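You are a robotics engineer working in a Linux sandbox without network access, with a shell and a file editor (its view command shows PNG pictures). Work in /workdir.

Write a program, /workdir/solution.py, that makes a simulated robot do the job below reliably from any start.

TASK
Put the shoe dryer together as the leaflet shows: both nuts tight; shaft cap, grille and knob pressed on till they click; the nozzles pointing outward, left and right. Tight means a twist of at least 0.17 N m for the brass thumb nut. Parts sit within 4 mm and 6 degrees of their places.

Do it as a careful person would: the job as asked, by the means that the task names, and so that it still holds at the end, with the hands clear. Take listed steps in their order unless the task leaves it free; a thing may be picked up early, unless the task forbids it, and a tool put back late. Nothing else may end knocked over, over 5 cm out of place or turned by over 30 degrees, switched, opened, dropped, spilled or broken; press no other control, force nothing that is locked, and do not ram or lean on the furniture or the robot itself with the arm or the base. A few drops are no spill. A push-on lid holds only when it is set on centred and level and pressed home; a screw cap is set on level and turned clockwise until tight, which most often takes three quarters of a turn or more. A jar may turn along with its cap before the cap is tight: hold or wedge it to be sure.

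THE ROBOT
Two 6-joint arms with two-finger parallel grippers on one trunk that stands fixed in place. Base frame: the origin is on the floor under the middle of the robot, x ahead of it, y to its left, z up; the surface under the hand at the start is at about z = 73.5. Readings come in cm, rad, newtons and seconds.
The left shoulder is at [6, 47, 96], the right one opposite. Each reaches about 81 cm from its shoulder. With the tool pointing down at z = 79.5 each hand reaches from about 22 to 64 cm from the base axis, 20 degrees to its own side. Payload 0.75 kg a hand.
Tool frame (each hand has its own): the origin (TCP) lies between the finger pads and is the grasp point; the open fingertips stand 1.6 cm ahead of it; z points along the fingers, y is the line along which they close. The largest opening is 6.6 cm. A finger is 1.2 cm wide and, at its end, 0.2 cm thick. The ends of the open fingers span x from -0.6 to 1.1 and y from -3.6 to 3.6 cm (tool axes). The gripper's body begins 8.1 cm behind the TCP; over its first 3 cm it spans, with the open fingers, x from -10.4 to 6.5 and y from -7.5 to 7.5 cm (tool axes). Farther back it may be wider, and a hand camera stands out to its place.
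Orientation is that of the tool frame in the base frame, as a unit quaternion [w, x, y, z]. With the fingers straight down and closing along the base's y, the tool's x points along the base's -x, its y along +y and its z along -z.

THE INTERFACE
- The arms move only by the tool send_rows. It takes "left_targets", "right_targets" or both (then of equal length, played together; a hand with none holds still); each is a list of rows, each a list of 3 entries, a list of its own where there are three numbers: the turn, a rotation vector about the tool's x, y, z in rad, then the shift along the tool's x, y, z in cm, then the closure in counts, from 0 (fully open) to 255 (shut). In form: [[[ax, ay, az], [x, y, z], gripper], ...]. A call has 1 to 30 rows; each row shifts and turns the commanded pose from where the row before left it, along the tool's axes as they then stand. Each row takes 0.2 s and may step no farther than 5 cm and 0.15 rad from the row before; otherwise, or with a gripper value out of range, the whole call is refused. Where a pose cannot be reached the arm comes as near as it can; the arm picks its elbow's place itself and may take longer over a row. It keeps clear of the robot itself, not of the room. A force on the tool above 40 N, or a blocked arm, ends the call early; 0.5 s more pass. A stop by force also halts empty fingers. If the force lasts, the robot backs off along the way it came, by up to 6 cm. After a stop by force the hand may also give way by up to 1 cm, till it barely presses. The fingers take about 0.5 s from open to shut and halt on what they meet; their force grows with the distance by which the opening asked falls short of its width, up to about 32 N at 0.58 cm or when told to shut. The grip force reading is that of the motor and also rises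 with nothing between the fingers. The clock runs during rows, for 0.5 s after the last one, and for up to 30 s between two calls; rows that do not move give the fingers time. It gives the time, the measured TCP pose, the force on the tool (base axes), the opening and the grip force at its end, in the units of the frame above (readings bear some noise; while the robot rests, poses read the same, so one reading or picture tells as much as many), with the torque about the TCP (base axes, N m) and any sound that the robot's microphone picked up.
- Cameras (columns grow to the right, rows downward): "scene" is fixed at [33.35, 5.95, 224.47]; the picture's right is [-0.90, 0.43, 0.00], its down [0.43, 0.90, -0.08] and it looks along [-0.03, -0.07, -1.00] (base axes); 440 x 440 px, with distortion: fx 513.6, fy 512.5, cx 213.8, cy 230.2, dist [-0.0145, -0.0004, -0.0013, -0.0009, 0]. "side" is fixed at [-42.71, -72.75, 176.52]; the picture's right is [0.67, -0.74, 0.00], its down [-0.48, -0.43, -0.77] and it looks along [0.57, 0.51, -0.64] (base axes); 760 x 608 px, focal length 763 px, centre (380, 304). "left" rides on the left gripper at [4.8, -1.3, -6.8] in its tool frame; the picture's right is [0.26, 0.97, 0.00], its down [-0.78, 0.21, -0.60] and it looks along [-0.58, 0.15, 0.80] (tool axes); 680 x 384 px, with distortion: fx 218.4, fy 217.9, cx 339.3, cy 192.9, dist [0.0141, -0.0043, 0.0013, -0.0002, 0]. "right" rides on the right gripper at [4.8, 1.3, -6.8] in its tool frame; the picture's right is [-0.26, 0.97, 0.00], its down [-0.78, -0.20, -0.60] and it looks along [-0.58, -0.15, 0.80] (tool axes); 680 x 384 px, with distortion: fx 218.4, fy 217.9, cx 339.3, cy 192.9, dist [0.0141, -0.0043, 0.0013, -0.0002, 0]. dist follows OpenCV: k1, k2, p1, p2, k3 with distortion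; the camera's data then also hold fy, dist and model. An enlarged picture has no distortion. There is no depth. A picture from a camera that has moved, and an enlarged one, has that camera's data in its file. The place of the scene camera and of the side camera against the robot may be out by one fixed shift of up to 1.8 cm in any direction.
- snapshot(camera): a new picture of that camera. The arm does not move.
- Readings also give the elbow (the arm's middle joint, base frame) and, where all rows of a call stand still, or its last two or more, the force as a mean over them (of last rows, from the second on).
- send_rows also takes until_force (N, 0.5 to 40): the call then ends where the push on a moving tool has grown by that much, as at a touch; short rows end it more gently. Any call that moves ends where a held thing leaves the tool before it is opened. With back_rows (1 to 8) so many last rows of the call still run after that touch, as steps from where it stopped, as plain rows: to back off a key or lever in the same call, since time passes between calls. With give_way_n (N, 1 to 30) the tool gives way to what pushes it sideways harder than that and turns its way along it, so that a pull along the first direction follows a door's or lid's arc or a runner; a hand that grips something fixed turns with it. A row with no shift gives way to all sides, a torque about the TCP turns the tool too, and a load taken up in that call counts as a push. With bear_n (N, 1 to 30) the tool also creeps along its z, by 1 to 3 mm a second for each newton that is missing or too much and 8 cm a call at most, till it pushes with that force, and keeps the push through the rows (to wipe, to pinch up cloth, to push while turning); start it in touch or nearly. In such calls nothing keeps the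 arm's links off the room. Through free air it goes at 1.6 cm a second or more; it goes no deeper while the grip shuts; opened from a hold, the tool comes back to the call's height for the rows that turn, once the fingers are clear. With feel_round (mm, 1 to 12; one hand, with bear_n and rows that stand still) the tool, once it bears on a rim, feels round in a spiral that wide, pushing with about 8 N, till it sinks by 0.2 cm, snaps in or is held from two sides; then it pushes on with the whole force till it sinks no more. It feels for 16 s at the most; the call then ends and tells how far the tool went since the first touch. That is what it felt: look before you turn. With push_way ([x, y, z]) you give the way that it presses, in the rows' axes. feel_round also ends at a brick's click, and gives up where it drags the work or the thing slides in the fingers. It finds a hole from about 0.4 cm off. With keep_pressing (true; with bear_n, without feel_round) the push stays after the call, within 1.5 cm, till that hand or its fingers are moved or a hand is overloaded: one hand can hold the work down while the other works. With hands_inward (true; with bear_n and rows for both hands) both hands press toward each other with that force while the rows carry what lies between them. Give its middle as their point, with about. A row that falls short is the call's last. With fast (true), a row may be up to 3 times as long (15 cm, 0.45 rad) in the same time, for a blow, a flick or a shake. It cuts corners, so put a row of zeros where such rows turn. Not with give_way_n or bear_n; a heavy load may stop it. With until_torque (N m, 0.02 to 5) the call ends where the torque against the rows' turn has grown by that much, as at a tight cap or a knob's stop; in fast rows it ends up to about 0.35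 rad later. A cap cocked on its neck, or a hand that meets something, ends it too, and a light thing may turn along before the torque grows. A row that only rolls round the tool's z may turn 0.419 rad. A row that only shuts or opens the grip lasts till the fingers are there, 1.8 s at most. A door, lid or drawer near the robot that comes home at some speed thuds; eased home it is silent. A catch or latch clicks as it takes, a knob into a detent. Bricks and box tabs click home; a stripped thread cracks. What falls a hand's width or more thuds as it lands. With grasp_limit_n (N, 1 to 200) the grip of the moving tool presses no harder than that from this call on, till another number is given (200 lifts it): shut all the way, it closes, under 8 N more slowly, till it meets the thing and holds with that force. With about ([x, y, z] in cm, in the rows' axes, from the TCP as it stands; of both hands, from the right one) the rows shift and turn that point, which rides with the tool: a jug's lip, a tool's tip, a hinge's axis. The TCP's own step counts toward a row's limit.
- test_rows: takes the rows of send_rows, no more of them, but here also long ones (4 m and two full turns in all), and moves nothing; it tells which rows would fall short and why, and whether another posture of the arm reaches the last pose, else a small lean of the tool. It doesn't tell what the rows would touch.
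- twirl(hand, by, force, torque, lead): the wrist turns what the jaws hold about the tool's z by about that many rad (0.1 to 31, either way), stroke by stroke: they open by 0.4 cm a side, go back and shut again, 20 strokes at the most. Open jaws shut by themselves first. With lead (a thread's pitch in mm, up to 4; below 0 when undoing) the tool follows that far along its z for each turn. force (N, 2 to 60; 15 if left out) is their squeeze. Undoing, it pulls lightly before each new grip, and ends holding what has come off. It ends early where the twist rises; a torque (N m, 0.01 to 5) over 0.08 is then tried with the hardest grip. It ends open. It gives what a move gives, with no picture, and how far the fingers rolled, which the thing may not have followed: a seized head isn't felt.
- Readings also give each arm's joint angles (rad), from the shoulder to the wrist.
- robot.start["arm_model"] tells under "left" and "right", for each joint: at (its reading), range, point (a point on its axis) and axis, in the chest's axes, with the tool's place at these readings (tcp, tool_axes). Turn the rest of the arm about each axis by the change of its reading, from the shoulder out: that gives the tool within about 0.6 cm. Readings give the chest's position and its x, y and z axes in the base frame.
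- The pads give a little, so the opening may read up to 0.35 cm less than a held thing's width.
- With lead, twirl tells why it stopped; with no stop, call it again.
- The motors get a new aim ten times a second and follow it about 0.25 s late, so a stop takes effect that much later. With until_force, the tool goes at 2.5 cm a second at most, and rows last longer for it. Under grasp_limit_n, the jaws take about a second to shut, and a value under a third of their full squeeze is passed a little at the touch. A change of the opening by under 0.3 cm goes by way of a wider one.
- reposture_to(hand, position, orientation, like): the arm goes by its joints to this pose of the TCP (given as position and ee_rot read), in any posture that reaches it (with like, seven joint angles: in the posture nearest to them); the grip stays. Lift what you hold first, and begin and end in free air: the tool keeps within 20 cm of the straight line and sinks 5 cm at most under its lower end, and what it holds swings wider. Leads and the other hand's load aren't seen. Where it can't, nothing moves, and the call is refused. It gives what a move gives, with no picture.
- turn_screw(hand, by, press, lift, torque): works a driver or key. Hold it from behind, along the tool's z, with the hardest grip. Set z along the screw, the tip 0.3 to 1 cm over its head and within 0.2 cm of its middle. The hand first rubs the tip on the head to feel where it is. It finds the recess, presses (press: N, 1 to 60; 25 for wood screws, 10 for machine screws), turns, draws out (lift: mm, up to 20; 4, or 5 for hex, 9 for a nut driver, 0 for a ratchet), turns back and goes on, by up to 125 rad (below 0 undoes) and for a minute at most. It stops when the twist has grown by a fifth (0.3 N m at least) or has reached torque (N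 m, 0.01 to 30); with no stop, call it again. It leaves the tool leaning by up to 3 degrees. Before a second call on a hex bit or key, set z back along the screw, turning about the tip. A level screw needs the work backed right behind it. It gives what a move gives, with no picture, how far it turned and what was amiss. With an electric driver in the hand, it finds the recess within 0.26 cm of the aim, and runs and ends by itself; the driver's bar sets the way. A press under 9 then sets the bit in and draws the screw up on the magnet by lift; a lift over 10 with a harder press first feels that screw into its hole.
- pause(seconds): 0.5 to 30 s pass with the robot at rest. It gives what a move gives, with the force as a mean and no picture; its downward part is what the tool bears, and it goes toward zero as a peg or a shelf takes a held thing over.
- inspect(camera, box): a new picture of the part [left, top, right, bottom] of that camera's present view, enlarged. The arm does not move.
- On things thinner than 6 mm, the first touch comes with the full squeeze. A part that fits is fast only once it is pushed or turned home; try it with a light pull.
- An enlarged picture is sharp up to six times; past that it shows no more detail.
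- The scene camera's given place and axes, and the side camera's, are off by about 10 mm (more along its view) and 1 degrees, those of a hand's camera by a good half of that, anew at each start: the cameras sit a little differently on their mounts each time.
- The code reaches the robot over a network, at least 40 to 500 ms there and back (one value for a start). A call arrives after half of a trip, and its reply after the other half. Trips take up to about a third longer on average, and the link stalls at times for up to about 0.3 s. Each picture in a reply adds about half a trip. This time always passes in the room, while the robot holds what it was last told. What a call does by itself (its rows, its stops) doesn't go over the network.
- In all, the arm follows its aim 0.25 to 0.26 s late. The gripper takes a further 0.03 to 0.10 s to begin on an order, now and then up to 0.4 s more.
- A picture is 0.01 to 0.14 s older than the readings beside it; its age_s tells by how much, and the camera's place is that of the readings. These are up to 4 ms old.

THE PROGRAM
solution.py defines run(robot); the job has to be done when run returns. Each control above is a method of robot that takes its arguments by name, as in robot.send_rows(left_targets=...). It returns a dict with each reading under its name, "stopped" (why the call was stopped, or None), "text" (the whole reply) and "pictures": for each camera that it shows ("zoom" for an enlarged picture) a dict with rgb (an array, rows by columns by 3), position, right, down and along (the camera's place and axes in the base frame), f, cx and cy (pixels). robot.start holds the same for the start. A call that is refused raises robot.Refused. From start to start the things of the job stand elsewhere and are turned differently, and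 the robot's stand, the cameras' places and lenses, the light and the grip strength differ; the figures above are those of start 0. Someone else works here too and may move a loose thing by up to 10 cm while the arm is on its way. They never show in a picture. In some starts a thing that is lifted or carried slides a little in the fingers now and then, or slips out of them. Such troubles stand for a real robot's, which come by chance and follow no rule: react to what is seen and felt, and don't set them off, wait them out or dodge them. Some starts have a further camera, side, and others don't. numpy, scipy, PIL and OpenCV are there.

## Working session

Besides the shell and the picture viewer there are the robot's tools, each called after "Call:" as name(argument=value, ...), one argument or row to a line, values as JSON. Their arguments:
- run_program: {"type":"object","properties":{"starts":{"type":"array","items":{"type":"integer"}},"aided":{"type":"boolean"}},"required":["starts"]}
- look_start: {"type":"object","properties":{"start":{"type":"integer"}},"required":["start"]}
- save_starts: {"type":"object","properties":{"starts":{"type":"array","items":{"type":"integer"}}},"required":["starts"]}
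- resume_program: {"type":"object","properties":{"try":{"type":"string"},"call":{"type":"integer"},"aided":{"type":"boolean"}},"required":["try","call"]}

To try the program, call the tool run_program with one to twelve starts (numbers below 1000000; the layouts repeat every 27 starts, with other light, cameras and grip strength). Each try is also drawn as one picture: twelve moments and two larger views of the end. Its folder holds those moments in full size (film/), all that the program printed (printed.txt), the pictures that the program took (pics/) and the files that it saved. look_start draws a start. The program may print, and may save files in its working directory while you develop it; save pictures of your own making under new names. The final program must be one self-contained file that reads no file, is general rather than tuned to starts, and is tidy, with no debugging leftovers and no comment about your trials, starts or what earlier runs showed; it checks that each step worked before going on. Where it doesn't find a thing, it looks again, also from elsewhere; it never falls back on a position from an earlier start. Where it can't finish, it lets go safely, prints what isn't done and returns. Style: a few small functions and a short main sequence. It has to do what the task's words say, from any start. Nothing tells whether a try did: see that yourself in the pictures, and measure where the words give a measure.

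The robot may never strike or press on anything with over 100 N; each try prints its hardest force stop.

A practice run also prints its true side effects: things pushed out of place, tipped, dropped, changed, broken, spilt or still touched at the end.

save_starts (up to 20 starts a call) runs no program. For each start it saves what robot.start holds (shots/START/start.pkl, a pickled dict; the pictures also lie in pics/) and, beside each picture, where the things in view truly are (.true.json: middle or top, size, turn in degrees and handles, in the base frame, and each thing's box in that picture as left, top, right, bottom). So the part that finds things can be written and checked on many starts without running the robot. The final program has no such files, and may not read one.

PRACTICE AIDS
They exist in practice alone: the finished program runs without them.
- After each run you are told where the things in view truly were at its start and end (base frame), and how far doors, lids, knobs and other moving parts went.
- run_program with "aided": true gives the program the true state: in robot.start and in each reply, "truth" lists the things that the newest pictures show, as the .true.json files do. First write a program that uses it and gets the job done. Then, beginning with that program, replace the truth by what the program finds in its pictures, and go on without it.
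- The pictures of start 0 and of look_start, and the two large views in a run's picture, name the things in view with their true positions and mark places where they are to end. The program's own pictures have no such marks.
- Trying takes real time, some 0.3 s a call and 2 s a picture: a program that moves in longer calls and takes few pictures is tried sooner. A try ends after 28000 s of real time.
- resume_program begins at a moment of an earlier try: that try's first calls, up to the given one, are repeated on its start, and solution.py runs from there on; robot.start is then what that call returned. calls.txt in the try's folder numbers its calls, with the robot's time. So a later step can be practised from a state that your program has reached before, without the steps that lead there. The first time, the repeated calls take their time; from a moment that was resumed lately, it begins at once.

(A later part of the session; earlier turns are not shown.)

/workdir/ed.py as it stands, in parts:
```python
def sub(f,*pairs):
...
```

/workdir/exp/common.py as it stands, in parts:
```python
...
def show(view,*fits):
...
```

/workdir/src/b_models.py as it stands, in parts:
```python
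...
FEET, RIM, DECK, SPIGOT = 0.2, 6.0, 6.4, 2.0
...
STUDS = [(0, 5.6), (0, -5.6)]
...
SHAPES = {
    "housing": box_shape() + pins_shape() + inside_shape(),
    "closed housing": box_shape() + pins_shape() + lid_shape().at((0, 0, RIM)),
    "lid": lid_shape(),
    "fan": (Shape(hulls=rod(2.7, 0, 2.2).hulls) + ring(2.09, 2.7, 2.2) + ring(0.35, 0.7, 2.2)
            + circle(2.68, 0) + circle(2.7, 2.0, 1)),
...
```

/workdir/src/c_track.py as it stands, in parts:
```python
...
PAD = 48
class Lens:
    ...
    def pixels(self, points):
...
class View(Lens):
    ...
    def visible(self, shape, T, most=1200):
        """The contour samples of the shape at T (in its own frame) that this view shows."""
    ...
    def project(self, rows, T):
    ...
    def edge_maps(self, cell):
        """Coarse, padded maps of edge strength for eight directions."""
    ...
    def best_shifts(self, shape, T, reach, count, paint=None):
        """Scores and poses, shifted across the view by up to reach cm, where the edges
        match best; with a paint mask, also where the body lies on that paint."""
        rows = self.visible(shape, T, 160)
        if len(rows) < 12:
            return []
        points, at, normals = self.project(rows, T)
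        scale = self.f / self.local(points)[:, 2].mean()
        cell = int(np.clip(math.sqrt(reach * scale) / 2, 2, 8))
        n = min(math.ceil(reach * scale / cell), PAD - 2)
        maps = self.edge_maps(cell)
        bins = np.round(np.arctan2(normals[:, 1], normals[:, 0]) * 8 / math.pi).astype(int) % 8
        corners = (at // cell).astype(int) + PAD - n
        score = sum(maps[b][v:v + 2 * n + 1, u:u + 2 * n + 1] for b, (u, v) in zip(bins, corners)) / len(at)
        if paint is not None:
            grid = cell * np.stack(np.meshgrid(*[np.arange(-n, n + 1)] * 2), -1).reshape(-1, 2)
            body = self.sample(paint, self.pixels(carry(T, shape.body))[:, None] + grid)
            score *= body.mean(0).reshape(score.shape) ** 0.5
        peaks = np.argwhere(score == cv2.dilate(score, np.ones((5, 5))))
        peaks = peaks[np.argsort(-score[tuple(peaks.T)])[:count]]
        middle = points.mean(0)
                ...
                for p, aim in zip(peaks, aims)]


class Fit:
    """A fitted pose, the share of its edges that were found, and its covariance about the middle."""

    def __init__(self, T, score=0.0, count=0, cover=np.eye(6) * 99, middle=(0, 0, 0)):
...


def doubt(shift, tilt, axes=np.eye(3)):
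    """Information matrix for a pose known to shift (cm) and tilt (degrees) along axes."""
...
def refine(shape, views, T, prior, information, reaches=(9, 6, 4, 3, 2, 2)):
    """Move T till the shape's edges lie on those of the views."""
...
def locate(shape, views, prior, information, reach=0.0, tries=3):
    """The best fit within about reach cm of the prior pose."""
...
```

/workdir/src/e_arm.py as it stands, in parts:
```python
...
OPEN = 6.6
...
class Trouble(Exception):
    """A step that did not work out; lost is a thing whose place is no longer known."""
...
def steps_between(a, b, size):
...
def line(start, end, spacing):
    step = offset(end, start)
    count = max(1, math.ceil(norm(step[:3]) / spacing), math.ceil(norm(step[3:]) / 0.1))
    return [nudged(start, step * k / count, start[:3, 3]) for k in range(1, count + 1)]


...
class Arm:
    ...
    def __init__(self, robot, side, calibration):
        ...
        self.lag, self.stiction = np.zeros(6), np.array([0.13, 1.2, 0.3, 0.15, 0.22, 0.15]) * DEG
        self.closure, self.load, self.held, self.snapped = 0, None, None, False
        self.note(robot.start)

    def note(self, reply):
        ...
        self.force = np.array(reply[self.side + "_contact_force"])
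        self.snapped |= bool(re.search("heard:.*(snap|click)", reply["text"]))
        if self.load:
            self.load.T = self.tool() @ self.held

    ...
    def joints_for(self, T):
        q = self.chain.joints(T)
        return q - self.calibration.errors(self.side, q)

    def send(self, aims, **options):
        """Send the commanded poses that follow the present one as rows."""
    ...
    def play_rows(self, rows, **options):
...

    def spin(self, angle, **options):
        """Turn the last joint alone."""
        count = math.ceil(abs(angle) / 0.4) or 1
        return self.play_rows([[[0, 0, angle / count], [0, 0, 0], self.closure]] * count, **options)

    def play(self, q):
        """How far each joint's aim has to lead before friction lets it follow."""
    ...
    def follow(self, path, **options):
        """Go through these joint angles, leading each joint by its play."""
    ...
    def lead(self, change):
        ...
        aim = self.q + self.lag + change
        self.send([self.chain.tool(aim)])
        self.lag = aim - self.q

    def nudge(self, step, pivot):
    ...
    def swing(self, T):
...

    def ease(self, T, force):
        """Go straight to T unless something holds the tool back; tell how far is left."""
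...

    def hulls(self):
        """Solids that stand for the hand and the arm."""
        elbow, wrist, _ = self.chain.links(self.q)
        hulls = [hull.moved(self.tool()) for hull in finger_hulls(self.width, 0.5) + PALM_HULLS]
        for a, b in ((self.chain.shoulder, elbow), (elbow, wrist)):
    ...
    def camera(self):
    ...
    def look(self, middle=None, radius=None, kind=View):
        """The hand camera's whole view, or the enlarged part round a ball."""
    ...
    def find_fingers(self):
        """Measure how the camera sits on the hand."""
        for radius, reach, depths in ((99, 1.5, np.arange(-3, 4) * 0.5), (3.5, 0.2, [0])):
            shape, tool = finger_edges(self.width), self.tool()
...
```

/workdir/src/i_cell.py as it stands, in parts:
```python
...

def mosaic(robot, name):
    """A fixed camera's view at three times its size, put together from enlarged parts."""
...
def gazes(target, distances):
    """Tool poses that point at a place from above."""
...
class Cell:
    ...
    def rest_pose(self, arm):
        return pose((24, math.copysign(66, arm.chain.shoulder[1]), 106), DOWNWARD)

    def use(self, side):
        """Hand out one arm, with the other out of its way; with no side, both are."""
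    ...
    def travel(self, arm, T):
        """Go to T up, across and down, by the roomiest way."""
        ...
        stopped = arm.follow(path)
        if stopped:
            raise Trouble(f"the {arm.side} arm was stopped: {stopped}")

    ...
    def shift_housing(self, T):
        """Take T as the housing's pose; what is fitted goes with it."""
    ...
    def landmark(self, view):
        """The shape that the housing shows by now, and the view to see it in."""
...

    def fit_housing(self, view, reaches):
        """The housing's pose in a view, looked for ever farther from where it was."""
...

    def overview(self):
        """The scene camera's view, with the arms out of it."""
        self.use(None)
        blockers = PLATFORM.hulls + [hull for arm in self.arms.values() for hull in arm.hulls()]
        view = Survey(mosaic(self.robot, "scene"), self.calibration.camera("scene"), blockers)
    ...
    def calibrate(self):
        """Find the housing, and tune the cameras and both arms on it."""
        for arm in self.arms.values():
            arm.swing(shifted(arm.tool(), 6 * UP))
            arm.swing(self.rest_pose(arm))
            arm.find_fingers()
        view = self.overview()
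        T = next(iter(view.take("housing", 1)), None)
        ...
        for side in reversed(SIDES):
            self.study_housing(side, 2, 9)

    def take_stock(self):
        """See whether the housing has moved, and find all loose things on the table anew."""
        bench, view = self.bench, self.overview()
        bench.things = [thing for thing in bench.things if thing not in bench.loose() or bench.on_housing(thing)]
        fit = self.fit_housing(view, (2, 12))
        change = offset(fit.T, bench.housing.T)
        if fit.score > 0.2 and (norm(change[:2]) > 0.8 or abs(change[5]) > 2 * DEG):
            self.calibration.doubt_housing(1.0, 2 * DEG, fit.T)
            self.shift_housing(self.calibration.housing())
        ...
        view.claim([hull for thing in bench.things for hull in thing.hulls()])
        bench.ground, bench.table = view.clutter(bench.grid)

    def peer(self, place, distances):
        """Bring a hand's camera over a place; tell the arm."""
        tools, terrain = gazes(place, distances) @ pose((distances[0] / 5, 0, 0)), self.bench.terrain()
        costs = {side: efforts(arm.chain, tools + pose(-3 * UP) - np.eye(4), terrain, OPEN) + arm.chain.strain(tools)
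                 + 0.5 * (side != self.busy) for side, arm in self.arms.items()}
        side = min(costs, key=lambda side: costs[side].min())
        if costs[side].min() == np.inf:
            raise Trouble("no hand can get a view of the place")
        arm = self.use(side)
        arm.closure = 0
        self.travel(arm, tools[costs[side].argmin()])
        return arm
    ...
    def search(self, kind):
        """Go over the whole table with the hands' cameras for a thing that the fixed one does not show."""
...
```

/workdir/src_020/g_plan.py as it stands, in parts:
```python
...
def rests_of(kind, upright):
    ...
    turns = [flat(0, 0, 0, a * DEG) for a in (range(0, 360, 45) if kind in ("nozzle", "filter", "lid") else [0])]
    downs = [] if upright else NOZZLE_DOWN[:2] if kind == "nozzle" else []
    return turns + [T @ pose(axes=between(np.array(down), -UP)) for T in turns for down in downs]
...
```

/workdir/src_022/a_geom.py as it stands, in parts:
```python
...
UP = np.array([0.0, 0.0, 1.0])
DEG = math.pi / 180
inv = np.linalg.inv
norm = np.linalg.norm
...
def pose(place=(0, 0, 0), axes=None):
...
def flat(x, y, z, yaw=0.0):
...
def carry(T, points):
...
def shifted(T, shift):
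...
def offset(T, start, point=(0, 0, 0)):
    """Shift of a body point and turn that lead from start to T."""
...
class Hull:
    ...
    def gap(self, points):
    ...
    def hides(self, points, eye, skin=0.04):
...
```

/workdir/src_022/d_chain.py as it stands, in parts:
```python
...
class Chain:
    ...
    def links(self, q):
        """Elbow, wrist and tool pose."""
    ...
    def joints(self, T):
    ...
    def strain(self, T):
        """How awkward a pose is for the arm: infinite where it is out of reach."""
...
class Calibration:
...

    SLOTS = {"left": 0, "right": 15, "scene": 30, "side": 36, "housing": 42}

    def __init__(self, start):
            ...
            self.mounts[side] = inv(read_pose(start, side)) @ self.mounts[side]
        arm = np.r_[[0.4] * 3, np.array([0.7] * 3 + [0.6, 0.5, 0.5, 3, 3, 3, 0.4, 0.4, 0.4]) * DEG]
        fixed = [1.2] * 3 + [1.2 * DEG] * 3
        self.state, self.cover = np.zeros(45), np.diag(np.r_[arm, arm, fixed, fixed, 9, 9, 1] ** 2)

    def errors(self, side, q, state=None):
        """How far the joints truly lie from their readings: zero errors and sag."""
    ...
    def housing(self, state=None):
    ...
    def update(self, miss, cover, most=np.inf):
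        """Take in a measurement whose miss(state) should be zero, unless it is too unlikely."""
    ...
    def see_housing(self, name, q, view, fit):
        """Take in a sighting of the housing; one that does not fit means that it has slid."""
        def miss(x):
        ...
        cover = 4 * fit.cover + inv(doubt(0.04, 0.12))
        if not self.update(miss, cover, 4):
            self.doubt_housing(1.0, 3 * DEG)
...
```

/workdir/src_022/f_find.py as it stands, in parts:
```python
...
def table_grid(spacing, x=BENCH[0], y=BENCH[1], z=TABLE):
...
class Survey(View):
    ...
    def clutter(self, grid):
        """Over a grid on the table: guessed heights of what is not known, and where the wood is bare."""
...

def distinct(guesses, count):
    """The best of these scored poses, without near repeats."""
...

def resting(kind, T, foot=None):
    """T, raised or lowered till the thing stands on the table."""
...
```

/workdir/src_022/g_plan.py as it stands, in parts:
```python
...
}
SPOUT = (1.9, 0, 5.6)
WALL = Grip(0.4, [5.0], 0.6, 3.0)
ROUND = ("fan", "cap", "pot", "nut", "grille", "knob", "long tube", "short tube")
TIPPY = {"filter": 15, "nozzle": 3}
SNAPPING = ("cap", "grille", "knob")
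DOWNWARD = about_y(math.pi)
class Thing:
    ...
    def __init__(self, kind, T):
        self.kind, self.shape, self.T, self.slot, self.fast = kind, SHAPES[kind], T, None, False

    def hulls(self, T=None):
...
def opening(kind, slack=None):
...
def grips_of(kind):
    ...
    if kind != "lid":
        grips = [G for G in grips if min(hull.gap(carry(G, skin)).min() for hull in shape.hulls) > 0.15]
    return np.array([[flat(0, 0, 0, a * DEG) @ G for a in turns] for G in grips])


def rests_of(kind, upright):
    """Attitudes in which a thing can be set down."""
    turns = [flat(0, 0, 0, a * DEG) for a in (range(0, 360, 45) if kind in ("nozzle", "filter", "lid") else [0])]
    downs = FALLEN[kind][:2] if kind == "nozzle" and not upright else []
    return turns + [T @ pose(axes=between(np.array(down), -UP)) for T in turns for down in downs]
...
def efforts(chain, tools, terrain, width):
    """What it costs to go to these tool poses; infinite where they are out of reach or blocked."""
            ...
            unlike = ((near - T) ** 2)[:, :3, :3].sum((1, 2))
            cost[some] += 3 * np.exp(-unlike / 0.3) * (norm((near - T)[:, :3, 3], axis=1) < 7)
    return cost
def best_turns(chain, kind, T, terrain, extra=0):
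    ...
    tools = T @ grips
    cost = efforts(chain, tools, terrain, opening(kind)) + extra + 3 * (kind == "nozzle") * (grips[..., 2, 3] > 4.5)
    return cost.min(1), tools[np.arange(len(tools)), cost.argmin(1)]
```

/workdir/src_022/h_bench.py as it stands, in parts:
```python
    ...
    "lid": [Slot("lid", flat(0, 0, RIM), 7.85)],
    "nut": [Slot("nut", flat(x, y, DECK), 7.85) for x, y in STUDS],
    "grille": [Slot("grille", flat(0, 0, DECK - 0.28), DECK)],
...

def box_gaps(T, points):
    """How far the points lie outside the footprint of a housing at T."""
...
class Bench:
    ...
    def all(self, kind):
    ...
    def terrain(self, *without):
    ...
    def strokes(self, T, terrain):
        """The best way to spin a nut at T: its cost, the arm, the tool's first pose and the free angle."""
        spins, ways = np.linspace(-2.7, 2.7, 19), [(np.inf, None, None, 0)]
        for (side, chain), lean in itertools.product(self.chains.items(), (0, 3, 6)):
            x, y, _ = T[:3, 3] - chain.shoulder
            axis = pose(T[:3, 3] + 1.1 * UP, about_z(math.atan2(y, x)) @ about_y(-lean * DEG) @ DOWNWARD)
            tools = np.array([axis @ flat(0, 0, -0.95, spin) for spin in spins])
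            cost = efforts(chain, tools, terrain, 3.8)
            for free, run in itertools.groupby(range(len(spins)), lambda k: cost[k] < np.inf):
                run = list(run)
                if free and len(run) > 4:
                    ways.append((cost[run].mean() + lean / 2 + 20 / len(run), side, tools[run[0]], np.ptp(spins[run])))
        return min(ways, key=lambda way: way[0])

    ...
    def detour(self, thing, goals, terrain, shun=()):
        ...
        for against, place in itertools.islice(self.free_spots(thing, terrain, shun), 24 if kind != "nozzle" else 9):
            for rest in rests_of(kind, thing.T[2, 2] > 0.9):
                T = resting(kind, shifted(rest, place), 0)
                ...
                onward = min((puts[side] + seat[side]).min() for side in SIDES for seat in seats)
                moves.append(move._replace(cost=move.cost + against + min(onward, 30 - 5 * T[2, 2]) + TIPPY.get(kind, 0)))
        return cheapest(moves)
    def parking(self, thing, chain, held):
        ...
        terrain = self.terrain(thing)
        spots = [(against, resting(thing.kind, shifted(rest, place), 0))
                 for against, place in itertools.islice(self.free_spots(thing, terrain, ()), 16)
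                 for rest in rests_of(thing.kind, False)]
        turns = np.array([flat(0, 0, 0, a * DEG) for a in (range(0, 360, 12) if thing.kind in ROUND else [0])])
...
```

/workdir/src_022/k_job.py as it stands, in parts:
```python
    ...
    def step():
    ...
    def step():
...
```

```bash
cd /workdir && for s in 35 53; do awk '/MOVE (cap|grille|knob)/{f=1} /== done/{f=0} f' runs/022_start$s/log.txt | grep -v "\[o[0-9]\|travel\|track\|hold\|housing\|at pick\|found" | cut -c1-75 ; done | head -190
```

```text
MOVE cap left True 4.0 [40.12 14.21 75.36] [-0.04 -0.12 -0.99] [35.23 -3.21
   ease 1.47 left 0.28 [-0.4 -0.9  1.6] None
   ease 0.28 left 0.29 [-1.2  0.8  0.5] None
   ease 0.29 left 0.26 [ 0.6 -1.4 -1.6] None
   ease 0.26 left 0.16 [ 0.3 -0.8 -1.5] None
  seat 0.57 329 [ 0.05 -0.03  0.07] load off [-0.27  0.06  3.78 -1.42 -1.33
  seat 0.44 106 [ 0.01 -0.01 -0.04] load off [-0.19  0.31  1.26 -0.02  0.98
      0 [-0.19  0.31] 0.51 [-4.7  8.1  0.9] [ 0.02 -0.98  0.02]
      1 [-0.03  0.11] 0.44 [-5.   7.3  0. ] [ 0.02 -0.98  0.02]
      2 [0.1  0.08] 0.35 [-2.9  3.7  1.1] [ 0.03 -0.65  0.17]
      3 [0.12 0.09] 0.25 [-2.3  4.9  0.1] [ 0.03 -0.65  0.17]
      4 [ 0.16 -0.21] 0.2 [ 1.8 -2.9  1.3] [ 0.48 -0.14 -0.41]
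      5 [-0.03  0.06] -0.32 [ 2.3 -2.2  0.7] [ 0.14 -0.28 -0.33]
      6 [-0.04  0.05] -0.34 [-1.8  3.4  0.3] [ 0.15 -0.11 -0.18]
      7 [-0.04  0.05] -0.35 [-1.3  2.   1. ] [ 0.15 -0.11 -0.18]
      8 [-0.05  0.06] -0.57 [-4.3  7.7  1.2] [-0.18 -0.26 -0.17]
   ease 0.48 left 0.25 [-0.3  2.1  4.2] stopped in row 1 (left hand): the f
   press 6 [-0.05  0.15  0.07] [-0.8  0.6  0.8] [-0.24  0.53 -0.2   0.33  1
   press 8 [-0.06  0.17  0.07] [0.  0.4 2.4] [-0.2   0.98  0.55  0.11  1.03
    TEXT 143 heard: snap
   press 10 [-0.05  0.19 -0.11] [  7.1 -10.3   8.2] [-0.16  1.38  1.07  0.0
  FINAL cap True [ 0.01  0.14 -0.14  0.89  0.06  0.  ]
MOVE grille right True 0.8 [ 39.47 -45.11  75.5 ] [-0.  0. -1.] [35.82 -3.5
   ease 1.34 left 0.11 [ 1.9 -0.1  2.2] None
  seat 0.62 145 [0.04 0.02 0.05] load off [-0.14 -0.23  2.77 -1.29 -0.42  0
  seat 0.65 62 [0.01 0.01 0.01] load off [ 0.3  -0.09  1.23  0.13 -0.35 -0.
      0 [ 0.3  -0.09] 0.95 [0.3 1.  2.5] [-0.13  0.35  0.  ]
      1 [ 0.29 -0.11] 0.52 [0.4 1.2 1.8] [-0.12  0.36  0.03]
      2 [ 0.09 -0.11] 0.31 [1.1 1.3 0.6] [0.01 0.25 0.15]
      3 [-0.08 -0.04] 0.09 [ 0.8 -1.3  1.9] [-0.09  0.14  0.28]
      4 [-0.08 -0.07] 0.08 [-1.3 -3.5  2.9] [0.03 0.03 0.28]
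      5 [-0.06 -0.11] -0.13 [-1.6 -1.3  0.7] [ 0.15 -0.08  0.28]
      6 [-0.01 -0.07] -0.19 [-0.9 -2.6  2.8] [0.14 0.03 0.16]
    TEXT 613 heard: snap
      7 [ 0.03 -0.03] -0.3 [ 0.5 -2.7  2. ] [0.03 0.15 0.17]
  FINAL grille True [ 0.    0.02 -0.01 -0.   -0.18  0.  ]
MOVE knob right True 1.7 [ 38.86 -33.02  75.4 ] [-0.  0. -1.] [30.86 -8.99 
   ease 1.78 left 0.2 [0.8 0.2 1. ] None
  seat 0.56 133 [-0.   -0.06  0.03] load off [-0.01  0.09  3.7   0.43 -0.19
  seat 0.63 70 [-0.01  0.05  0.03] load off [ 0.11 -0.18  1.68 -0.05  0.02 
      0 [ 0.11 -0.18] 0.78 [0.2 1.2 1.9] [ 0.05 -0.02 -0.01]
      1 [ 0.14 -0.19] 0.47 [0.4 0.3 1.5] [0.23 0.15 0.01]
      2 [-0.   -0.12] 0.25 [ 0.2 -0.4  1.1] [ 0.24 -0.01  0.1 ]
      3 [-0.04 -0.14] 0.06 [-0.1 -1.2  1.3] [ 0.41 -0.01  0.11]
      4 [-0.01  0.08] 0.01 [-0.3 -0.4  1.1] [-0.08 -0.    0.27]
      5 [0.02 0.14] -0.04 [0.8 1.4 0.8] [-0.24  0.17  0.19]
      6 [0.   0.12] -0.11 [0.6 0.3 4.2] [-0.23  0.17  0.19]
      7 [0.   0.12] -0.12 [-0.3  1.2  7.5] [-0.23  0.17  0.2 ]
      8 [-0.    0.12] -0.12 [ 0.8  2.5 11.6] [-0.16  0.09 -0.13]
      9 [-0.    0.12] -0.13 [ 0.8  2.2 11.2] [-0.33  0.09 -0.29]
      10 [-0.01  0.11] -0.13 [ 1.2  1.4 11.6] [-0.33  0.09 -0.29]
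      11 [-0.02  0.08] -0.13 [0.6 2.  6.8] [-0.25  0.   -0.21]
      12 [-0.04  0.05] -0.14 [1.3 3.9 9.8] [-0.25  0.   -0.21]
      13 [-0.05  0.02] -0.15 [ 3.8  6.9 10.4] [-0.25  0.   -0.21]
      14 [-0.08 -0.07] -0.13 [4.3 6.8 9. ] [-0.17 -0.08 -0.13]
      15 [-0.08 -0.14] -0.16 [0.2 4.  8.5] [-0.08  0.01  0.28]
      16 [-0.1  -0.24] -0.13 [-1.2  1.   6.3] [ 0.24 -0.16  0.12]
      17 [-0.12 -0.31] -0.1 [-3.9 -2.6  4.4] [ 0.64 -0.42  0.27]
      18 [ 0.07 -0.19] -0.53 [-1.5 -3.4  0.7] [ 0.8  -0.41  0.28]
    TEXT 652 heard: snap
   ease 0.7 left 0.28 [ 0.   0.4 -4.9] stopped in row 2 (right hand): the f
   ease 0.28 left 0.27 [-0.4 -0.3 -1.9] stopped in row 1 (right hand): the 
    TEXT 654 heard: pop
  FINAL knob True [ 0.08 -0.06 -0.06 -0.39  0.26  0.  ]
MOVE cap left True 3.8 [38.96 10.96 75.57] [-0.25 -0.28 -0.93] [41.7  -3.42
   ease 1.18 left 0.39 [-1.4  1.   1.2] None
   ease 0.39 left 0.11 [ 1.  -0.9  2. ] None
  seat 0.65 342 [-0.01 -0.03  0.04] load off [ 0.16 -0.1   4.16  1.72  1.45
  seat 0.72 221 [0.07 0.02 0.01] load off [-0.13  0.08  1.38  0.45  0.1  -0
      0 [-0.13  0.08] 0.63 [ 0.9 -1.   1.4] [-0.45 -0.1   0.01]
      1 [-0.22  0.17] 0.12 [-2.5  3.1  1.5] [-0.88 -0.37  0.09]
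      2 [-0.1  -0.05] 0.1 [-0.5  2.4  0.7] [-0.3  -0.05 -0.  ]
      3 [-0.09 -0.08] -0.02 [-1.7  1.6  1.1] [-0.3  -0.04 -0.01]
      4 [-0.06 -0.11] -0.04 [-0.5  2.1  2.6] [-0.14  0.03  0.05]
      5 [-0.01 -0.11] -0.08 [-2.1  2.4  3.1] [-0.14  0.03  0.05]
      6 [ 0.02 -0.1 ] -0.1 [-2.8  3.4  5.3] [-0.09  0.13  0.04]
      7 [-0.01 -0.05] -0.29 [-0.8 -0.6  1.6] [0.06 0.18 0.03]
      8 [-0.    0.05] -0.5 [-1.4  0.7  1.5] [-0.05 -0.    0.04]
   ease 0.56 left 0.43 [-1.   0.5  5.7] stopped in row 2 (left hand): the f
   press 6 [ 0.   -0.05  0.12] [ 0.2 -0.3  6. ] [ 0.16 -0.41  0.74 -0.33  1
   press 8 [-0.01 -0.05  0.14] [-1.7  2.2  4.4] [ 0.17 -0.25  0.88 -0.36  1
    TEXT 130 heard: snap
   press 10 [-0.08  0.06  0.04] [ 6.5 -8.9  3.9] [ 0.12  0.3   1.29 -0.27  
  FINAL cap True [ 0.02  0.06  0.05 -0.01  0.14 -0.  ]
MOVE grille right True 1.7 [ 32.39 -44.65  75.49] [-0.08  0.09 -0.99] [43.3
   ease 1.42 left 0.11 [ 1.2 -0.1  2.8] None
  seat 0.54 149 [0.04 0.01 0.07] load off [-0.49 -0.03  2.19 -2.02  0.32  0
  seat 0.4 80 [0.03 0.02 0.01] load off [ 0.19 -0.45  0.73  0.15  0.02  0.0
      0 [ 0.19 -0.45] 0.45 [ 4.5  5.1 -1.5] [-0.15 -0.02 -0.01]
      1 [ 0.21 -0.41] 0.49 [-0.8 -0.4 -1.7] [-0.23  0.07 -0.17]
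      2 [-0.02 -0.12] 0.55 [ 0.9  0.1 -1. ] [-0.39  0.07 -0.17]
      3 [0.12 0.16] 0.94 [-2.9 -2.5 -0.5] [-0.7   0.52  0.41]
      4 [0.14 0.17] 0.84 [ 3.1  3.7 -0.3] [-0.77  0.61  0.42]
      5 [0.09 0.11] 0.82 [ 0.8  2.2 -0.1] [-0.61  0.47 -0.  ]
      6 [-0.03 -0.05] 0.39 [2.9 4.  0.7] [-0.44  0.46  0.1 ]
      7 [-0.   -0.01] 0.49 [-2.8 -2.5 -1. ] [-0.45  0.45  0.09]
      8 [0.   0.01] 0.53 [-1.  -1.7  0. ] [-0.53  0.37  0.17]
      9 [0.01 0.12] 0.77 [-4.  -3.9  0.5] [-0.62  0.29  0.15]
      10 [0.02 0.12] 0.76 [-1.3 -2.5  0.7] [-0.62  0.29  0.15]
      11 [ 0.04 -0.04] 0.35 [-3.4 -4.1 -0.5] [-0.14  0.14 -0.17]
      12 [ 0.05 -0.03] 0.34 [-2.1 -3.   0.9] [-0.13  0.3  -0.25]
      13 [-0.01 -0.01] 0.18 [-3.4 -3.4  0.2] [-0.06  0.05 -0.18]
      14 [0.01 0.02] 0.16 [-1.5 -1.5  0.6] [-0.14  0.13 -0.17]
      15 [0.04 0.04] 0.0 [-0.6 -1.6  1.3] [-0.14  0.14 -0.17]
      16 [0.04 0.05] -0.11 [-0.6 -1.9  1.1] [-0.14  0.14 -0.16]
      17 [0.06 0.08] -0.21 [ 0.7 -0.4  3.5] [-0.22  0.22 -0.15]
    TEXT 785 heard: snap
      18 [ 0.02 -0.01] -0.3 [-0.3 -1.6  8.8] [-0.14  0.14 -0.15]
  FINAL grille True [ 0.03 -0.02 -0.01  0.12 -0.09 -0.  ]
MOVE knob right True 5.5 [ 68.32 -27.54  75.59] [ 0.46  0.2  -0.87] [37.15 
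   ease 1.28 left 0.12 [-5.8 -2.2  1.3] None
  seat 0.45 185 [ 0.   -0.    0.07] load off [-0.3  -0.27  3.29 -0.11  0.12
  seat 0.41 107 [ 0.01 -0.01 -0.  ] load off [0.59 0.03 1.98 0.73 0.08 0.  
      0 [0.59 0.03] 1.08 [-2.2 -4.3  1.3] [-0.73 -0.08 -0.  ]
      1 [0.6  0.21] 1.09 [ 0.8 -0.7  1.2] [-1.17  0.14  0.36]
      2 [0.3  0.09] 0.73 [0.2 2.  1.5] [-0.85  0.37  0.56]
      3 [0.16 0.01] 0.5 [1.2 1.5 0.1] [-0.69  0.26  0.38]
      4 [-0.04  0.06] 0.4 [0.7 0.6 0.6] [-0.55  0.12  0.3 ]
      5 [-0.06  0.06] 0.36 [0.6 0.7 1.8] [-0.52  0.12  0.19]
      6 [-0.08  0.03] 0.23 [0.3 1.8 0.7] [-0.32  0.36 -0.12]
      7 [-0.1  -0.03] -0.02 [-2.4 -4.5  2.4] [ 0.01  0.14 -0.03]
      8 [-0.03  0.11] -0.02 [-2.  -5.9  4.2] [-0.13  0.25  0.05]
      9 [-0.01  0.15] -0.02 [-2.6 -3.1  4.4] [-0.21  0.25 -0.09]
      10 [0.03 0.14] -0.02 [ 0.3  0.7 10.7] [-0.07  0.61 -0.18]
      11 [0.04 0.14] -0.02 [-0.5  3.   9.7] [-0.13  0.47 -0.42]
      12 [0.05 0.14] -0.02 [0.4 2.8 8.8] [-0.13  0.47 -0.43]
      13 [0.04 0.12] -0.01 [3.7 7.2 8.7] [-0.27  0.26 -0.34]
      14 [0.03 0.09] -0.03 [3.8 7.5 8.6] [-0.38  0.15 -0.36]
      15 [0.   0.03] -0.02 [2.1 5.  8.6] [-0.19  0.15 -0.2 ]
      16 [-0.04 -0.02] -0.02 [4.4 7.9 8.8] [-0.19  0.15 -0.19]
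      17 [-0.07 -0.13] -0.03 [2.3 8.2 9.3] [-0.05  0.01 -0.27]
      18 [-0.07 -0.17] -0.05 [0.4 2.3 9. ] [ 0.06  0.01 -0.25]
      19 [-0.09 -0.2 ] -0.01 [-2.9 -4.8  4.3] [ 0.11 -0.45  0.  ]
      20 [ 0.09 -0.04] -0.03 [-2.6 -6.3  5.9] [ 0.36 -0.45  0.4 ]
      21 [0.12 0.02] -0.03 [-1.7 -3.6  4.9] [ 0.25 -0.34  0.37]
      22 [0.12 0.03] -0.03 [ 0.9 -0.1  4.5] [ 0.18 -0.21  0.7 ]
      23 [0.18 0.09] -0.26 [4.7 4.9 2.9] [-0.07  0.36  0.3 ]
      24 [0.18 0.09] -0.54 [ 8.3 10.2  3.7] [-0.38  0.47  0.12]
    TEXT 830 heard: snap
   ease 0.68 left 0.35 [ 0.  -3.7 -5.3] stopped in row 2 (right hand): the 
    TEXT 831 heard: pop
   ease 0.35 left 0.5 [-1.9 -4.3  0. ] stopped in row 1 (right hand): the f
  FINAL knob True [ 0.18  0.12  0.15 -0.13  0.19 -0.  ]
```

```bash
cd /workdir && for f in runs/02[0-4]*/log.txt; do echo $f; awk '/^MOVE/{k=$2" "$3} /^TIGHTEN/{k="tighten"} /TEXT/{sub(/^ *TEXT /,""); printf "  %s: %s;", k, substr($0,1,70)}' $f; echo; done | cut -c1-900; grep -h "Trouble" runs/022*/log.txt | cut -c1-90 | sort | uniq -c | sort -rn
```

```text
runs/020_start0/log.txt

runs/020_start19/log.txt
  grille right: 251 heard: snap;  knob left: 292 heard: snap;  nozzle right: 545 right hand out of reach, approached as far as the arm can: row 2 (;  nozzle right: 547 heard: thud, thud;
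runs/020_start7/log.txt
  grille right: 254 right hand out of reach, approached as far as the arm can: row 24 ;  knob right: 772 heard: snap;  knob right: 775 heard: snap;
runs/020_start9/log.txt
  : 2 left hand out of reach, approached as far as the arm can: row 1 (row;  nut right: 307 heard: thud;  nut right: 308 heard: thud, thud, thud, thud;  knob right: 421 heard: snap;
runs/021_start19/log.txt

runs/022_start27/log.txt
  cap left: 165 heard: snap;  grille right: 881 heard: snap;  knob right: 951 heard: snap;  knob right: 952 heard: pop;  knob right: 953 heard: snap;  knob right: 954 heard: pop;
runs/022_start31/log.txt
  cap left: 231 heard: snap;
runs/022_start35/log.txt
  cap left: 143 heard: snap;  grille right: 613 heard: snap;  knob right: 652 heard: snap;  knob right: 654 heard: pop;
runs/022_start46/log.txt
  cap right: 253 heard: snap;  cap right: 254 heard: pop;
runs/022_start47/log.txt
  cap right: 152 heard: snap;
runs/022_start53/log.txt
  cap left: 130 heard: snap;  grille right: 785 heard: snap;  knob right: 830 heard: snap;  knob right: 831 heard: pop;  nozzle right: 978 right hand out of reach, approached as far as the arm can: row 12 ;
runs/023_start31/log.txt

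runs/023_start47/log.txt

runs/024_start47/log.txt

     10 Trouble: the nut is not tight yet
      6 Trouble: no filter is to be seen
      5 Trouble: the pot is not where it was
      4 Trouble: the fingers do not get round the long tube
      4 Trouble: the filter is not where it was
      3 Trouble: the filter is not to be seen in its place
      3 Trouble: the filter does not sit right
      2 Trouble: the knob is not where it was
      2 Trouble: the housing is not where it was
      1 Trouble: the short tube is not where it was
      1 Trouble: the pot is not in the fingers
      1 Trouble: the nut is not on its stud
      1 Trouble: the nozzle does not go in
      1 Trouble: the nozzle did not stay where it was put
      1 Trouble: the filter does not go in
      1 Trouble: the cap does not go in
      1 Trouble: no hand gets at the housing's wall
```

```bash
cd /workdir && grep -B4 -A5 "heard: pop" runs/022_start46/log.txt runs/022_start27/log.txt -h | cut -c1-120; grep -B14 -A3 "pot is not in the fingers" runs/022*/log.txt -h | cut -c1-130;  grep -B22 -A3 "nozzle does not go in" runs/022*/log.txt -h | cut -c1-130
```

```text
   press 8 [-0.05  0.   -0.03] [1.8 2.1 3.7] [0.67 0.17 0.8  0.63 1.15 0.18]
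   press 10 [-0.06 -0.   -0.05] [2.9 6.7 8.3] [ 0.58  0.65  0.99  0.89  1.27 -0.01]
    TEXT 253 heard: snap
   press 12 [-0.06 -0.03 -0.14] [-0.3 -1.6 10.2] [0.74 0.75 0.63 0.77 0.7  0.01]
    TEXT 254 heard: pop
  housing 0.65 563 [0.03 0.08 0.01] [-0.   -0.02 -0.15]
     [o047]
  FINAL cap True [-0.03 -0.11 -0.16  0.23 -0.1  -0.  ]
== done cap call 257 cpu 93 wall 767
MOVE filter left True 4.6 [23.86 35.94 78.95] [-0.12 -0.01 -0.99] [38.53  2.49 74.1 ]
--
      15 [-0.11 -0.28] -0.31 [3.2 3.  3.2] [0.25 0.11 0.48]
      16 [-0.08 -0.25] -0.46 [-0.2 -0.5  0.6] [ 0.25  0.1  -0.09]
    TEXT 951 heard: snap
   ease 0.79 left 0.24 [-1.5 -1.1 -3. ] stopped in row 2 (right hand): the force
    TEXT 952 heard: pop
   ease 0.24 left 0.21 [-2.3 -1.   3.5] stopped in row 1 (right hand): the force
    TEXT 953 heard: snap
    TEXT 954 heard: pop
  housing 0.71 195 [ 0.02  0.04 -0.03] [ 0.01 -0.11 -0.09]
     [o249]
  FINAL knob True [-0.01 -0.15 -0.15 -0.03  0.33 -0.  ]
== done knob call 956 cpu 516 wall 3079
MOVE long tube right True 3.2 [ 60.31 -32.04  84.51] [ 0.41  0.29 -0.87] [43.22  5.89 80.1 ]
     [o113]
  track pot 0.7 132 [-0.07  0.02  0.05] [ 0.01 -0.    0.2 ]
     [o114]
   ease 1.27 left 0.11 [-0.2  0.4  0.2] None
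  at pick [-0.04  0.07 -0.07]
  hold 0.66 104 3.82 [ 0.04  0.11  0.07  0.66  0.34 -0.01]
     [o115]
  travel left [37.35  3.91 81.7 ] risk 0.7 19
  housing 0.58 252 [ 0.02 -0.04  0.07] [ 0.17 -0.14  0.06]
     [o116]
  hold 0.32 121 3.86 [-0.07  0.16  0.08 -0.65 -0.97 -0.02]
     [o117]
  seat 0.52 150 [ 0.11 -0.06 -0.01] load off [ 0.04 -0.03  3.95 -0.72 -1.1   0.08]
     [o118]
Trouble: the pot is not in the fingers
  travel left [35.6   4.24 92.25] risk 0.6 18
  housing 0.56 599 [ 0.17 -0.08 -0.37] [ 0.06 -0.56  0.25]
     [o119]
      8 [-0.02 -0.03] -0.15 [-0.9 -1.7  3. ] [ 0.05  0.04 -0.23]
      9 [0.02 0.01] -0.15 [-2.9 -4.   3.4] [-0.05  0.02  0.19]
      10 [0.03 0.01] -0.15 [-0.6 -0.9  3. ] [-0.03  0.15  0.35]
      11 [0.03 0.04] -0.15 [-0.8 -0.6  3.9] [-0.13  0.1   0.32]
      12 [0.06 0.24] -0.18 [-0.1  4.4  7.9] [-0.66  0.43  0.05]
      13 [0.03 0.25] -0.19 [0.  1.3 8.2] [-0.7   0.28 -0.01]
      14 [-0.    0.09] -0.17 [ 2.9  5.3 11.1] [-0.63  0.15  0.03]
      15 [0.06 0.05] -0.17 [ 1.   2.6 10.1] [-0.61  0.33  0.03]
      16 [-0.06 -0.09] -0.14 [0.1 0.3 9.4] [-0.27  0.19  0.17]
      17 [-0.1  -0.14] -0.13 [-1.2 -0.2  7.7] [-0.07  0.05  0.15]
      18 [-0.25 -0.15] -0.12 [-1.8 -3.4  2.6] [ 0.28 -0.07 -0.33]
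      19 [-0.15 -0.18] -0.13 [-2.6 -2.9  4. ] [ 0.26 -0.21 -0.49]
      20 [-0.04 -0.09] -0.16 [-2.9 -3.1  4.9] [ 0.17 -0.18 -0.22]
      21 [ 0.01 -0.03] -0.15 [-2.8 -4.6  5.6] [ 0.09 -0.11 -0.11]
      22 [0.13 0.12] -0.16 [-4.  -4.1  5.1] [-0.13  0.06 -0.16]
      23 [0.14 0.15] -0.16 [-1.3 -1.3  7.2] [-0.09 -0.08 -0.03]
      24 [0.18 0.17] -0.16 [-1.4 -1.   6.8] [-0.3  -0.08  0.15]
      25 [0.12 0.36] -0.15 [ 3.2  4.7 11.7] [-0.57  0.14  0.29]
      26 [-0.04  0.08] -0.17 [ 3.   4.4 13. ] [-0.57  0.14  0.32]
      27 [-0.08 -0.05] -0.16 [ 4.   5.6 11. ] [-0.43  0.31 -0.05]
      28 [-0.07 -0.12] -0.17 [ 3.8  6.  10.4] [-0.44  0.26  0.11]
      29 [-0.14 -0.25] -0.11 [-0.1  0.5  8.6] [0.05 0.08 0.24]
Trouble: the nozzle does not go in
  travel right [ 58.47 -49.85  79.71] risk 0.9 25
  hold 0.77 69 3.28 [ 0.07 -0.   -0.19  0.45  1.72 -0.53]
     [o249]
```

```bash
cd /workdir
python - <<'E'
from ed import sub
sub('src/d_chain.py','''        arm = np.r_[[0.4] * 3, np.array([0.7] * 3 + [0.6, 0.5, 0.5, 3, 3, 3, 0.4, 0.4, 0.4]) * DEG]
        fixed = [1.2] * 3 + [1.2 * DEG] * 3
        self.state, self.cover = np.zeros(45), np.diag(np.r_[arm, arm, fixed, fixed, 9, 9, 1] ** 2)
''','''        self.forget()

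    def forget(self):
        arm = np.r_[0.6, 0.6, 0.9, np.array([0.7] * 3 + [1.3, 0.7, 0.7, 3.2, 2.5, 4.5, 0.4, 0.5, 0.4]) * DEG]
        fixed = [1.2] * 3 + [1.2 * DEG] * 3
        self.state, self.cover = np.zeros(36 + 3), np.diag(np.r_[arm, arm, fixed, 9, 9, 1] ** 2)
        self.cover[[6, 9, 21, 24], [9, 6, 24, 21]] = -0.7 * arm[6] * arm[9]
        self.settled = False
'''.replace('36 + 3','39'),
'''{"left": 0, "right": 15, "scene": 30, "side": 36, "housing": 42}''','''{"left": 0, "right": 15, "scene": 30}''',
'''"""Take in a sighting of the housing; one that does not fit means that it has slid."""''',
'''"""Take in a sighting of the housing; once all is settled, one that does not fit means that it has slid."""''',
'''if not self.update(miss, cover, 4):''','''if not self.update(miss, cover, 4 if self.settled else np.inf):''')

sub('src/e_arm.py','''math.ceil(norm(step[3:]) / 0.1))''','''math.ceil(norm(step[3:]) / 0.14))''',
'''        self.closure, self.load, self.held, self.snapped = 0, None, None, False
''','''        self.closure, self.load, self.held, self.match, self.snapped = 0, None, None, 0.0, False
''',
'''        self.snapped |= bool(re.search("heard:.*(snap|click)", reply["text"]))
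''','''        self.twist = -np.dot(reply[self.side + "_moment"], self.chain.tool(self.q)[:3, 2])
        for sound in re.findall("snap|click|pop", " ".join(re.findall("heard:.*", reply["text"]))):
            self.snapped = sound != "pop"
''',
'''        return q - self.calibration.errors(self.side, q)
''','''        return q - self.calibration.errors(self.side, q - self.calibration.errors(self.side, q))
''',
'''    def spin(self, angle, **options):
        """Turn the last joint alone."""
        count = math.ceil(abs(angle) / 0.4) or 1
        return self.play_rows([[[0, 0, angle / count], [0, 0, 0], self.closure]] * count, **options)

''','',
'''        if stopped:
            way =''','''        if stopped and "row's line" not in self.reply["text"]:
            self.lag = np.zeros(6)
        elif stopped:
            way =''',
'''        self.send([self.chain.tool(aim)])
        self.lag = aim - self.q
''','''        self.lag = np.zeros(6) if self.send([self.chain.tool(aim)]) else aim - self.q
''',
'''    def ease(self, T, force):''','''    def pivoted(self, q, point, place):
        """These joint angles, with the wrist bent to bring a point of the tool over a place."""
        levers = self.chain.levers(q, point)[3:5, :2]
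        return q + np.r_[0, 0, 0, np.linalg.solve(levers.T, (place - carry(self.tool(q), point))[:2]), 0]

    def sweep(self, spin, point, place, **options):
        """Turn the last joint to this angle while the wrist keeps a point of the tool over a place."""
        path = steps_between(self.q, np.r_[self.q[:5], spin], 0.131)
        return self.follow([self.pivoted(q, point, place) for q in path], **options)

    def ease(self, T, force):''',
'''    def hulls(self):
        """Solids that stand for the hand and the arm."""
        elbow, wrist, _ = self.chain.links(self.q)
        hulls = [hull.moved(self.tool()) for hull''','''    def hulls(self, q):
        """Solids that stand for the hand and the arm."""
        elbow, wrist, tool = self.chain.links(q)
        hulls = [hull.moved(tool) for hull''',
'np.arange(-3, 4) * 0.5','np.arange(-5, 6) * 0.5')

sub('src/c_track.py','''

class Fit:''','''
    def best_slides(self, shape, T, reach):
        """Scores and poses, slid on the table by up to reach cm and turned, where the edges match best."""
        rows, maps, found = self.visible(shape, T, 120), np.array(self.edge_maps(6)), []
        steps = np.arange(-reach, reach + 0.1, 0.4)
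        shifts = np.stack(np.meshgrid(steps, steps, [0]), -1).reshape(-1, 3)
        for yaw in np.arange(-2.5 * reach, 2.5 * reach + 1, 2.5) * DEG if len(rows) > 12 else []:
            S = T @ flat(0, 0, 0, yaw)
            points, _, normals = self.project(rows, S)
            at = np.clip(self.pixels(points + shifts[:, None]) // 6, -1, self.size // 6 + 1).astype(int) + PAD
            score = maps[direction_bins(normals), at[..., 1], at[..., 0]].mean(1)
            found += [(score[k], shifted(S, shifts[k])) for k in np.argsort(-score)[:12]]
        return found


def direction_bins(normals):
    return np.round(np.arctan2(normals[:, 1], normals[:, 0]) * 8 / math.pi).astype(int) % 8


def distinct(guesses, count):
    """The best of these scored poses, without near repeats."""
    kept = []
    for score, T in sorted(guesses, key=lambda guess: -guess[0]):
        if len(kept) < count and all(norm(T[:3, 3] - S[:3, 3]) > 0.6 or norm(T[:3, :3] - S[:3, :3]) > 0.3 for _, S in kept):
            kept.append((score, T))
    return kept


class Fit:''',
'''        maps = self.edge_maps(cell)
        bins = np.round(np.arctan2(normals[:, 1], normals[:, 0]) * 8 / math.pi).astype(int) % 8
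''','''        maps, bins = self.edge_maps(cell), direction_bins(normals)
''')
s=open('src/f_find.py').read(); a=s.index('def distinct('); b=s.index('def resting('); open('src/f_find.py','w').write(s[:a]+s[b:])

sub('src/g_plan.py','''TIPPY = {"filter": 15, "nozzle": 3}''','''TIPPY = {"filter": 15, "nozzle": 6}''',
'''SPOUT = (1.9, 0, 5.6)
''','''SPOUT = (1.9, 0, 5.6)
PADS = np.array([0.3, 0, 1.05])
THREAD = 0.6
''',
'''        grips = [G for G in grips if min(hull.gap(carry(G, skin)).min() for hull in shape.hulls) > 0.15]
''','''        grips = [G for G in grips if min(hull.gap(carry(G, skin)).min() for hull in shape.hulls) > 0.15
                 and carry(inv(G), shape.corners)[:, 2].min() > -6]
''',
'''def rests_of(kind, upright):''','''def rests_of(kind):''',
'''if kind == "nozzle" and not upright else []''','''if kind == "nozzle" else []''',
'''cost[some] += 3 * np.exp(-unlike''','''cost[some] += 4 * np.exp(-unlike''',
'''    cost = efforts(chain, tools, terrain, opening(kind)) + extra + 3 * (kind == "nozzle") * (grips[..., 2, 3] > 4.5)
''','''    unsure = 3 * (kind == "nozzle") * (grips[..., 2, 3] > 4.5) + 5 * (kind == "filter") * grips[..., 2, 0].clip(0)
    cost = efforts(chain, tools, terrain, opening(kind)) + extra + unsure
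''',
'''        self.kind, self.shape, self.T, self.slot, self.fast = kind, SHAPES[kind], T, None, False
''','''        self.kind, self.shape, self.T = kind, SHAPES[kind], T
        self.slot, self.fast, self.turned = None, False, 0.0
''')

sub('src/h_bench.py','''flat(x, y, DECK), 7.85) for x, y in STUDS''','''flat(x, y, DECK + THREAD), 7.85) for x, y in STUDS''',
'''        spins, ways = np.linspace(-2.7, 2.7, 19), [(np.inf, None, None, 0)]
''','''        spins, ways = np.linspace(-2.7, 2.7, 19), []
''',
'''pose(T[:3, 3] + 1.1 * UP, about_z''','''pose(T[:3, 3] + 0.65 * UP, about_z''',
'''axis @ flat(0, 0, -0.95, spin) for spin''','''axis @ flat(0, 0, 0, spin) @ pose(-PADS) for spin''',
'''            for free, run in itertools.groupby(range(len(spins)), lambda k: cost[k] < np.inf):
                run = list(run)
                if free and len(run) > 4:
                    ways.append((cost[run].mean() + lean / 2 + 20 / len(run), side, tools[run[0]], np.ptp(spins[run])))
''','''            ways += [(cost[k:k + n + 1].mean() + lean / 2 + 20 / n, side, tools[k], spins[k + n] - spins[k])
                     for n in (13, 10, 7, 4) for k in range(len(spins) - n)]
''',
'''for rest in rests_of(kind, thing.T[2, 2] > 0.9):''','''for rest in rests_of(kind):''',
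'''min(onward, 30 - 5 * T[2, 2]) + TIPPY.get(kind, 0)))''','''min(onward, 30 - 11 * T[2, 2]) + tippy(kind, T)))''',
'''rests_of(thing.kind, False)]''','''rests_of(thing.kind)]''',
'''        spots = [(against, resting(''','''        spots = [(against + tippy(thing.kind, rest), resting(''',
'''def box_gaps(''','''def tippy(kind, T):
    return TIPPY.get(kind, 0) * (T[2, 2] > 0.9)


def box_gaps(''')

s=open('src/i_cell.py').read()
a=s.index('    def fit_housing('); b=s.index('    def overview(')
s=s[:a]+'''    def fit_housing(self, view, reach, unsure):
        """The housing's pose in a view: near where it was or, failing that, up to reach cm away."""
        (shape, view), T = self.landmark(view), self.bench.housing.T
        fit = locate(shape, [view], T, unsure, 1.0)
        if fit.score < 0.5 and reach:
            fits = [refine(shape, [view], S, S, unsure) for _, S in distinct(view.best_slides(shape, T, reach), 6)]
            fit = max([fit] + fits, key=lambda f: f.score * (f.count > 0.6 * fit.count) + 0.04 * (f is fit))
        print("  housing", round(fit.score, 2), fit.count, offset(fit.T, T)[:3], offset(fit.T, T)[3:] / DEG)  #dbg
        show(view, (shape, fit.T))  #dbg
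        return fit

    def sight_housing(self, arm, reach):
        """Improve the calibration and the housing's place from the hand camera's view; tell how
        far off the housing was: not at all where too little of it shows, endlessly where it is gone."""
        view, T = arm.look(), self.bench.housing.T
        fit = self.fit_housing(view, reach, doubt(0.7, 1) if self.calibration.settled else doubt(3, 5))
        if fit.count < 100 or fit.score < 0.35:
            return np.inf if fit.count > 200 else 0.0
        self.calibration.see_housing(arm.side, arm.q, view, fit)
        self.shift_housing(self.calibration.housing())
        arm.note(arm.reply)
        return norm(offset(fit.T, T) * (1, 1, 1, 10, 10, 10))

    def study_housing(self, side):
        """Look at the whole housing in postures that differ widely, till two views agree."""
        arm, offs = self.use(side), []
        for _ in range(6):
            tools = gazes(carry(self.bench.housing.T, (0, 0, 4)), (20, 25))
            spins = arm.chain.joints(tools)[:, 5]
            cost = efforts(arm.chain, tools + pose(-6 * UP) - np.eye(4), self.bench.terrain(arm.load), OPEN)
            cost += arm.chain.strain(tools) + 0.5 * abs(spins - arm.q[5])
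            cost += sum(3 * np.exp(-((spins - spin) / 0.9) ** 2) for spin, _ in offs)
            self.travel(arm, tools[cost.argmin()])
            offs.append((arm.q[5], self.sight_housing(arm, 12)))
            if len(offs) > 1 and 0 < offs[-1][1] < 0.8:
                return
        raise Trouble(f"the {side} hand's camera does not find the housing")

    def keep_sight(self, arm):
        """Tell whether the housing is where it was; if not, go and find it anew."""
        steady = self.sight_housing(arm, 3) < 1.2
        if not steady:
            self.study_housing(arm.side)
        return steady

'''+s[b:]
open('src/i_cell.py','w').write(s)
sub('src/i_cell.py','''        return pose((24, math.copysign(66, arm.chain.shoulder[1]), 106), DOWNWARD)
''','''        """A pose aside, or farther back where the arm would hide much of the table from the scene camera."""
        eye, table = self.calibration.mounts["scene"][:3, 3], table_grid(3, (20, 70), (-51, 52)).reshape(-1, 3)
        near, far = (pose((x, math.copysign(y, arm.chain.shoulder[1]), 106), DOWNWARD) for x, y in ((24, 66), (2, 80)))
        hidden = [np.any([hull.hides(table, eye) for hull in arm.hulls(arm.chain.joints(T))], 0).mean() for T in (near, far)]
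        return far if hidden[0] > hidden[1] + 0.015 else near
''',
'''for hull in arm.hulls()]''','''for hull in arm.hulls(arm.q)]''',
'''        """Find the housing, and tune the cameras and both arms on it."""
        for arm in self.arms.values():
            arm.swing(shifted(arm.tool(), 6 * UP))
            arm.swing(self.rest_pose(arm))
            arm.find_fingers()
''','''        """Find the housing, and tune the cameras and both arms on it."""
        self.calibration.forget()
        self.bench.things = []
        for arm in self.arms.values():
            arm.find_fingers()
''',
'''            self.study_housing(side, 2, 9)

    def take_stock(self):
        """See whether the housing has moved, and find all loose things on the table anew."""
''','''            self.study_housing(side)
        self.calibration.settled = True

    def take_stock(self):
        """Find all loose things on the table anew; tell whether the housing is where it was."""
''',
'''        fit = self.fit_housing(view, (2, 12))
        change = offset(fit.T, bench.housing.T)
        if fit.score > 0.2 and (norm(change[:2]) > 0.8 or abs(change[5]) > 2 * DEG):
''','''        fit = self.fit_housing(view, 12, ON_TABLE)
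        change = offset(fit.T, bench.housing.T)
        moved = fit.score > 0.25 and (norm(change[:2]) > 0.8 or abs(change[5]) > 2 * DEG)
        if moved:
''',
'''        bench.ground, bench.table = view.clutter(bench.grid)
''','''        bench.ground, bench.table = view.clutter(bench.grid)
        return not moved

    def start(self):
        """Take the arms aside, calibrate on a housing that stays put meanwhile, and find the parts."""
        for arm in self.arms.values():
            arm.swing(shifted(arm.tool(), 6 * UP))
            arm.swing(self.rest_pose(arm))
        for _ in range(3):
            self.calibrate()
            if self.take_stock():
                break
''',
'''def mosaic(robot, name):''','''ON_TABLE = doubt((3, 3, 0.05), (0.1, 0.1, 6))


def mosaic(robot, name):''')
E
sed -n '/def calibrate/,/def take_stock/p' src/i_cell.py
```

```text
    def calibrate(self):
        """Find the housing, and tune the cameras and both arms on it."""
        self.calibration.forget()
        self.bench.things = []
        for arm in self.arms.values():
            arm.find_fingers()
        view = self.overview()
        T = next(iter(view.take("housing", 1)), None)
        if T is None:
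            T = self.search("housing").T
        self.calibration.doubt_housing(0, 0, T)
        view.blockers = []
        self.calibration.see_housing("scene", None, view, refine(SHAPES["housing"], [view], T, T, doubt(1, 1)))
        self.bench.things = [Thing("housing", T)]
        for side in reversed(SIDES):
            self.study_housing(side)
        self.calibration.settled = True

    def take_stock(self):
```

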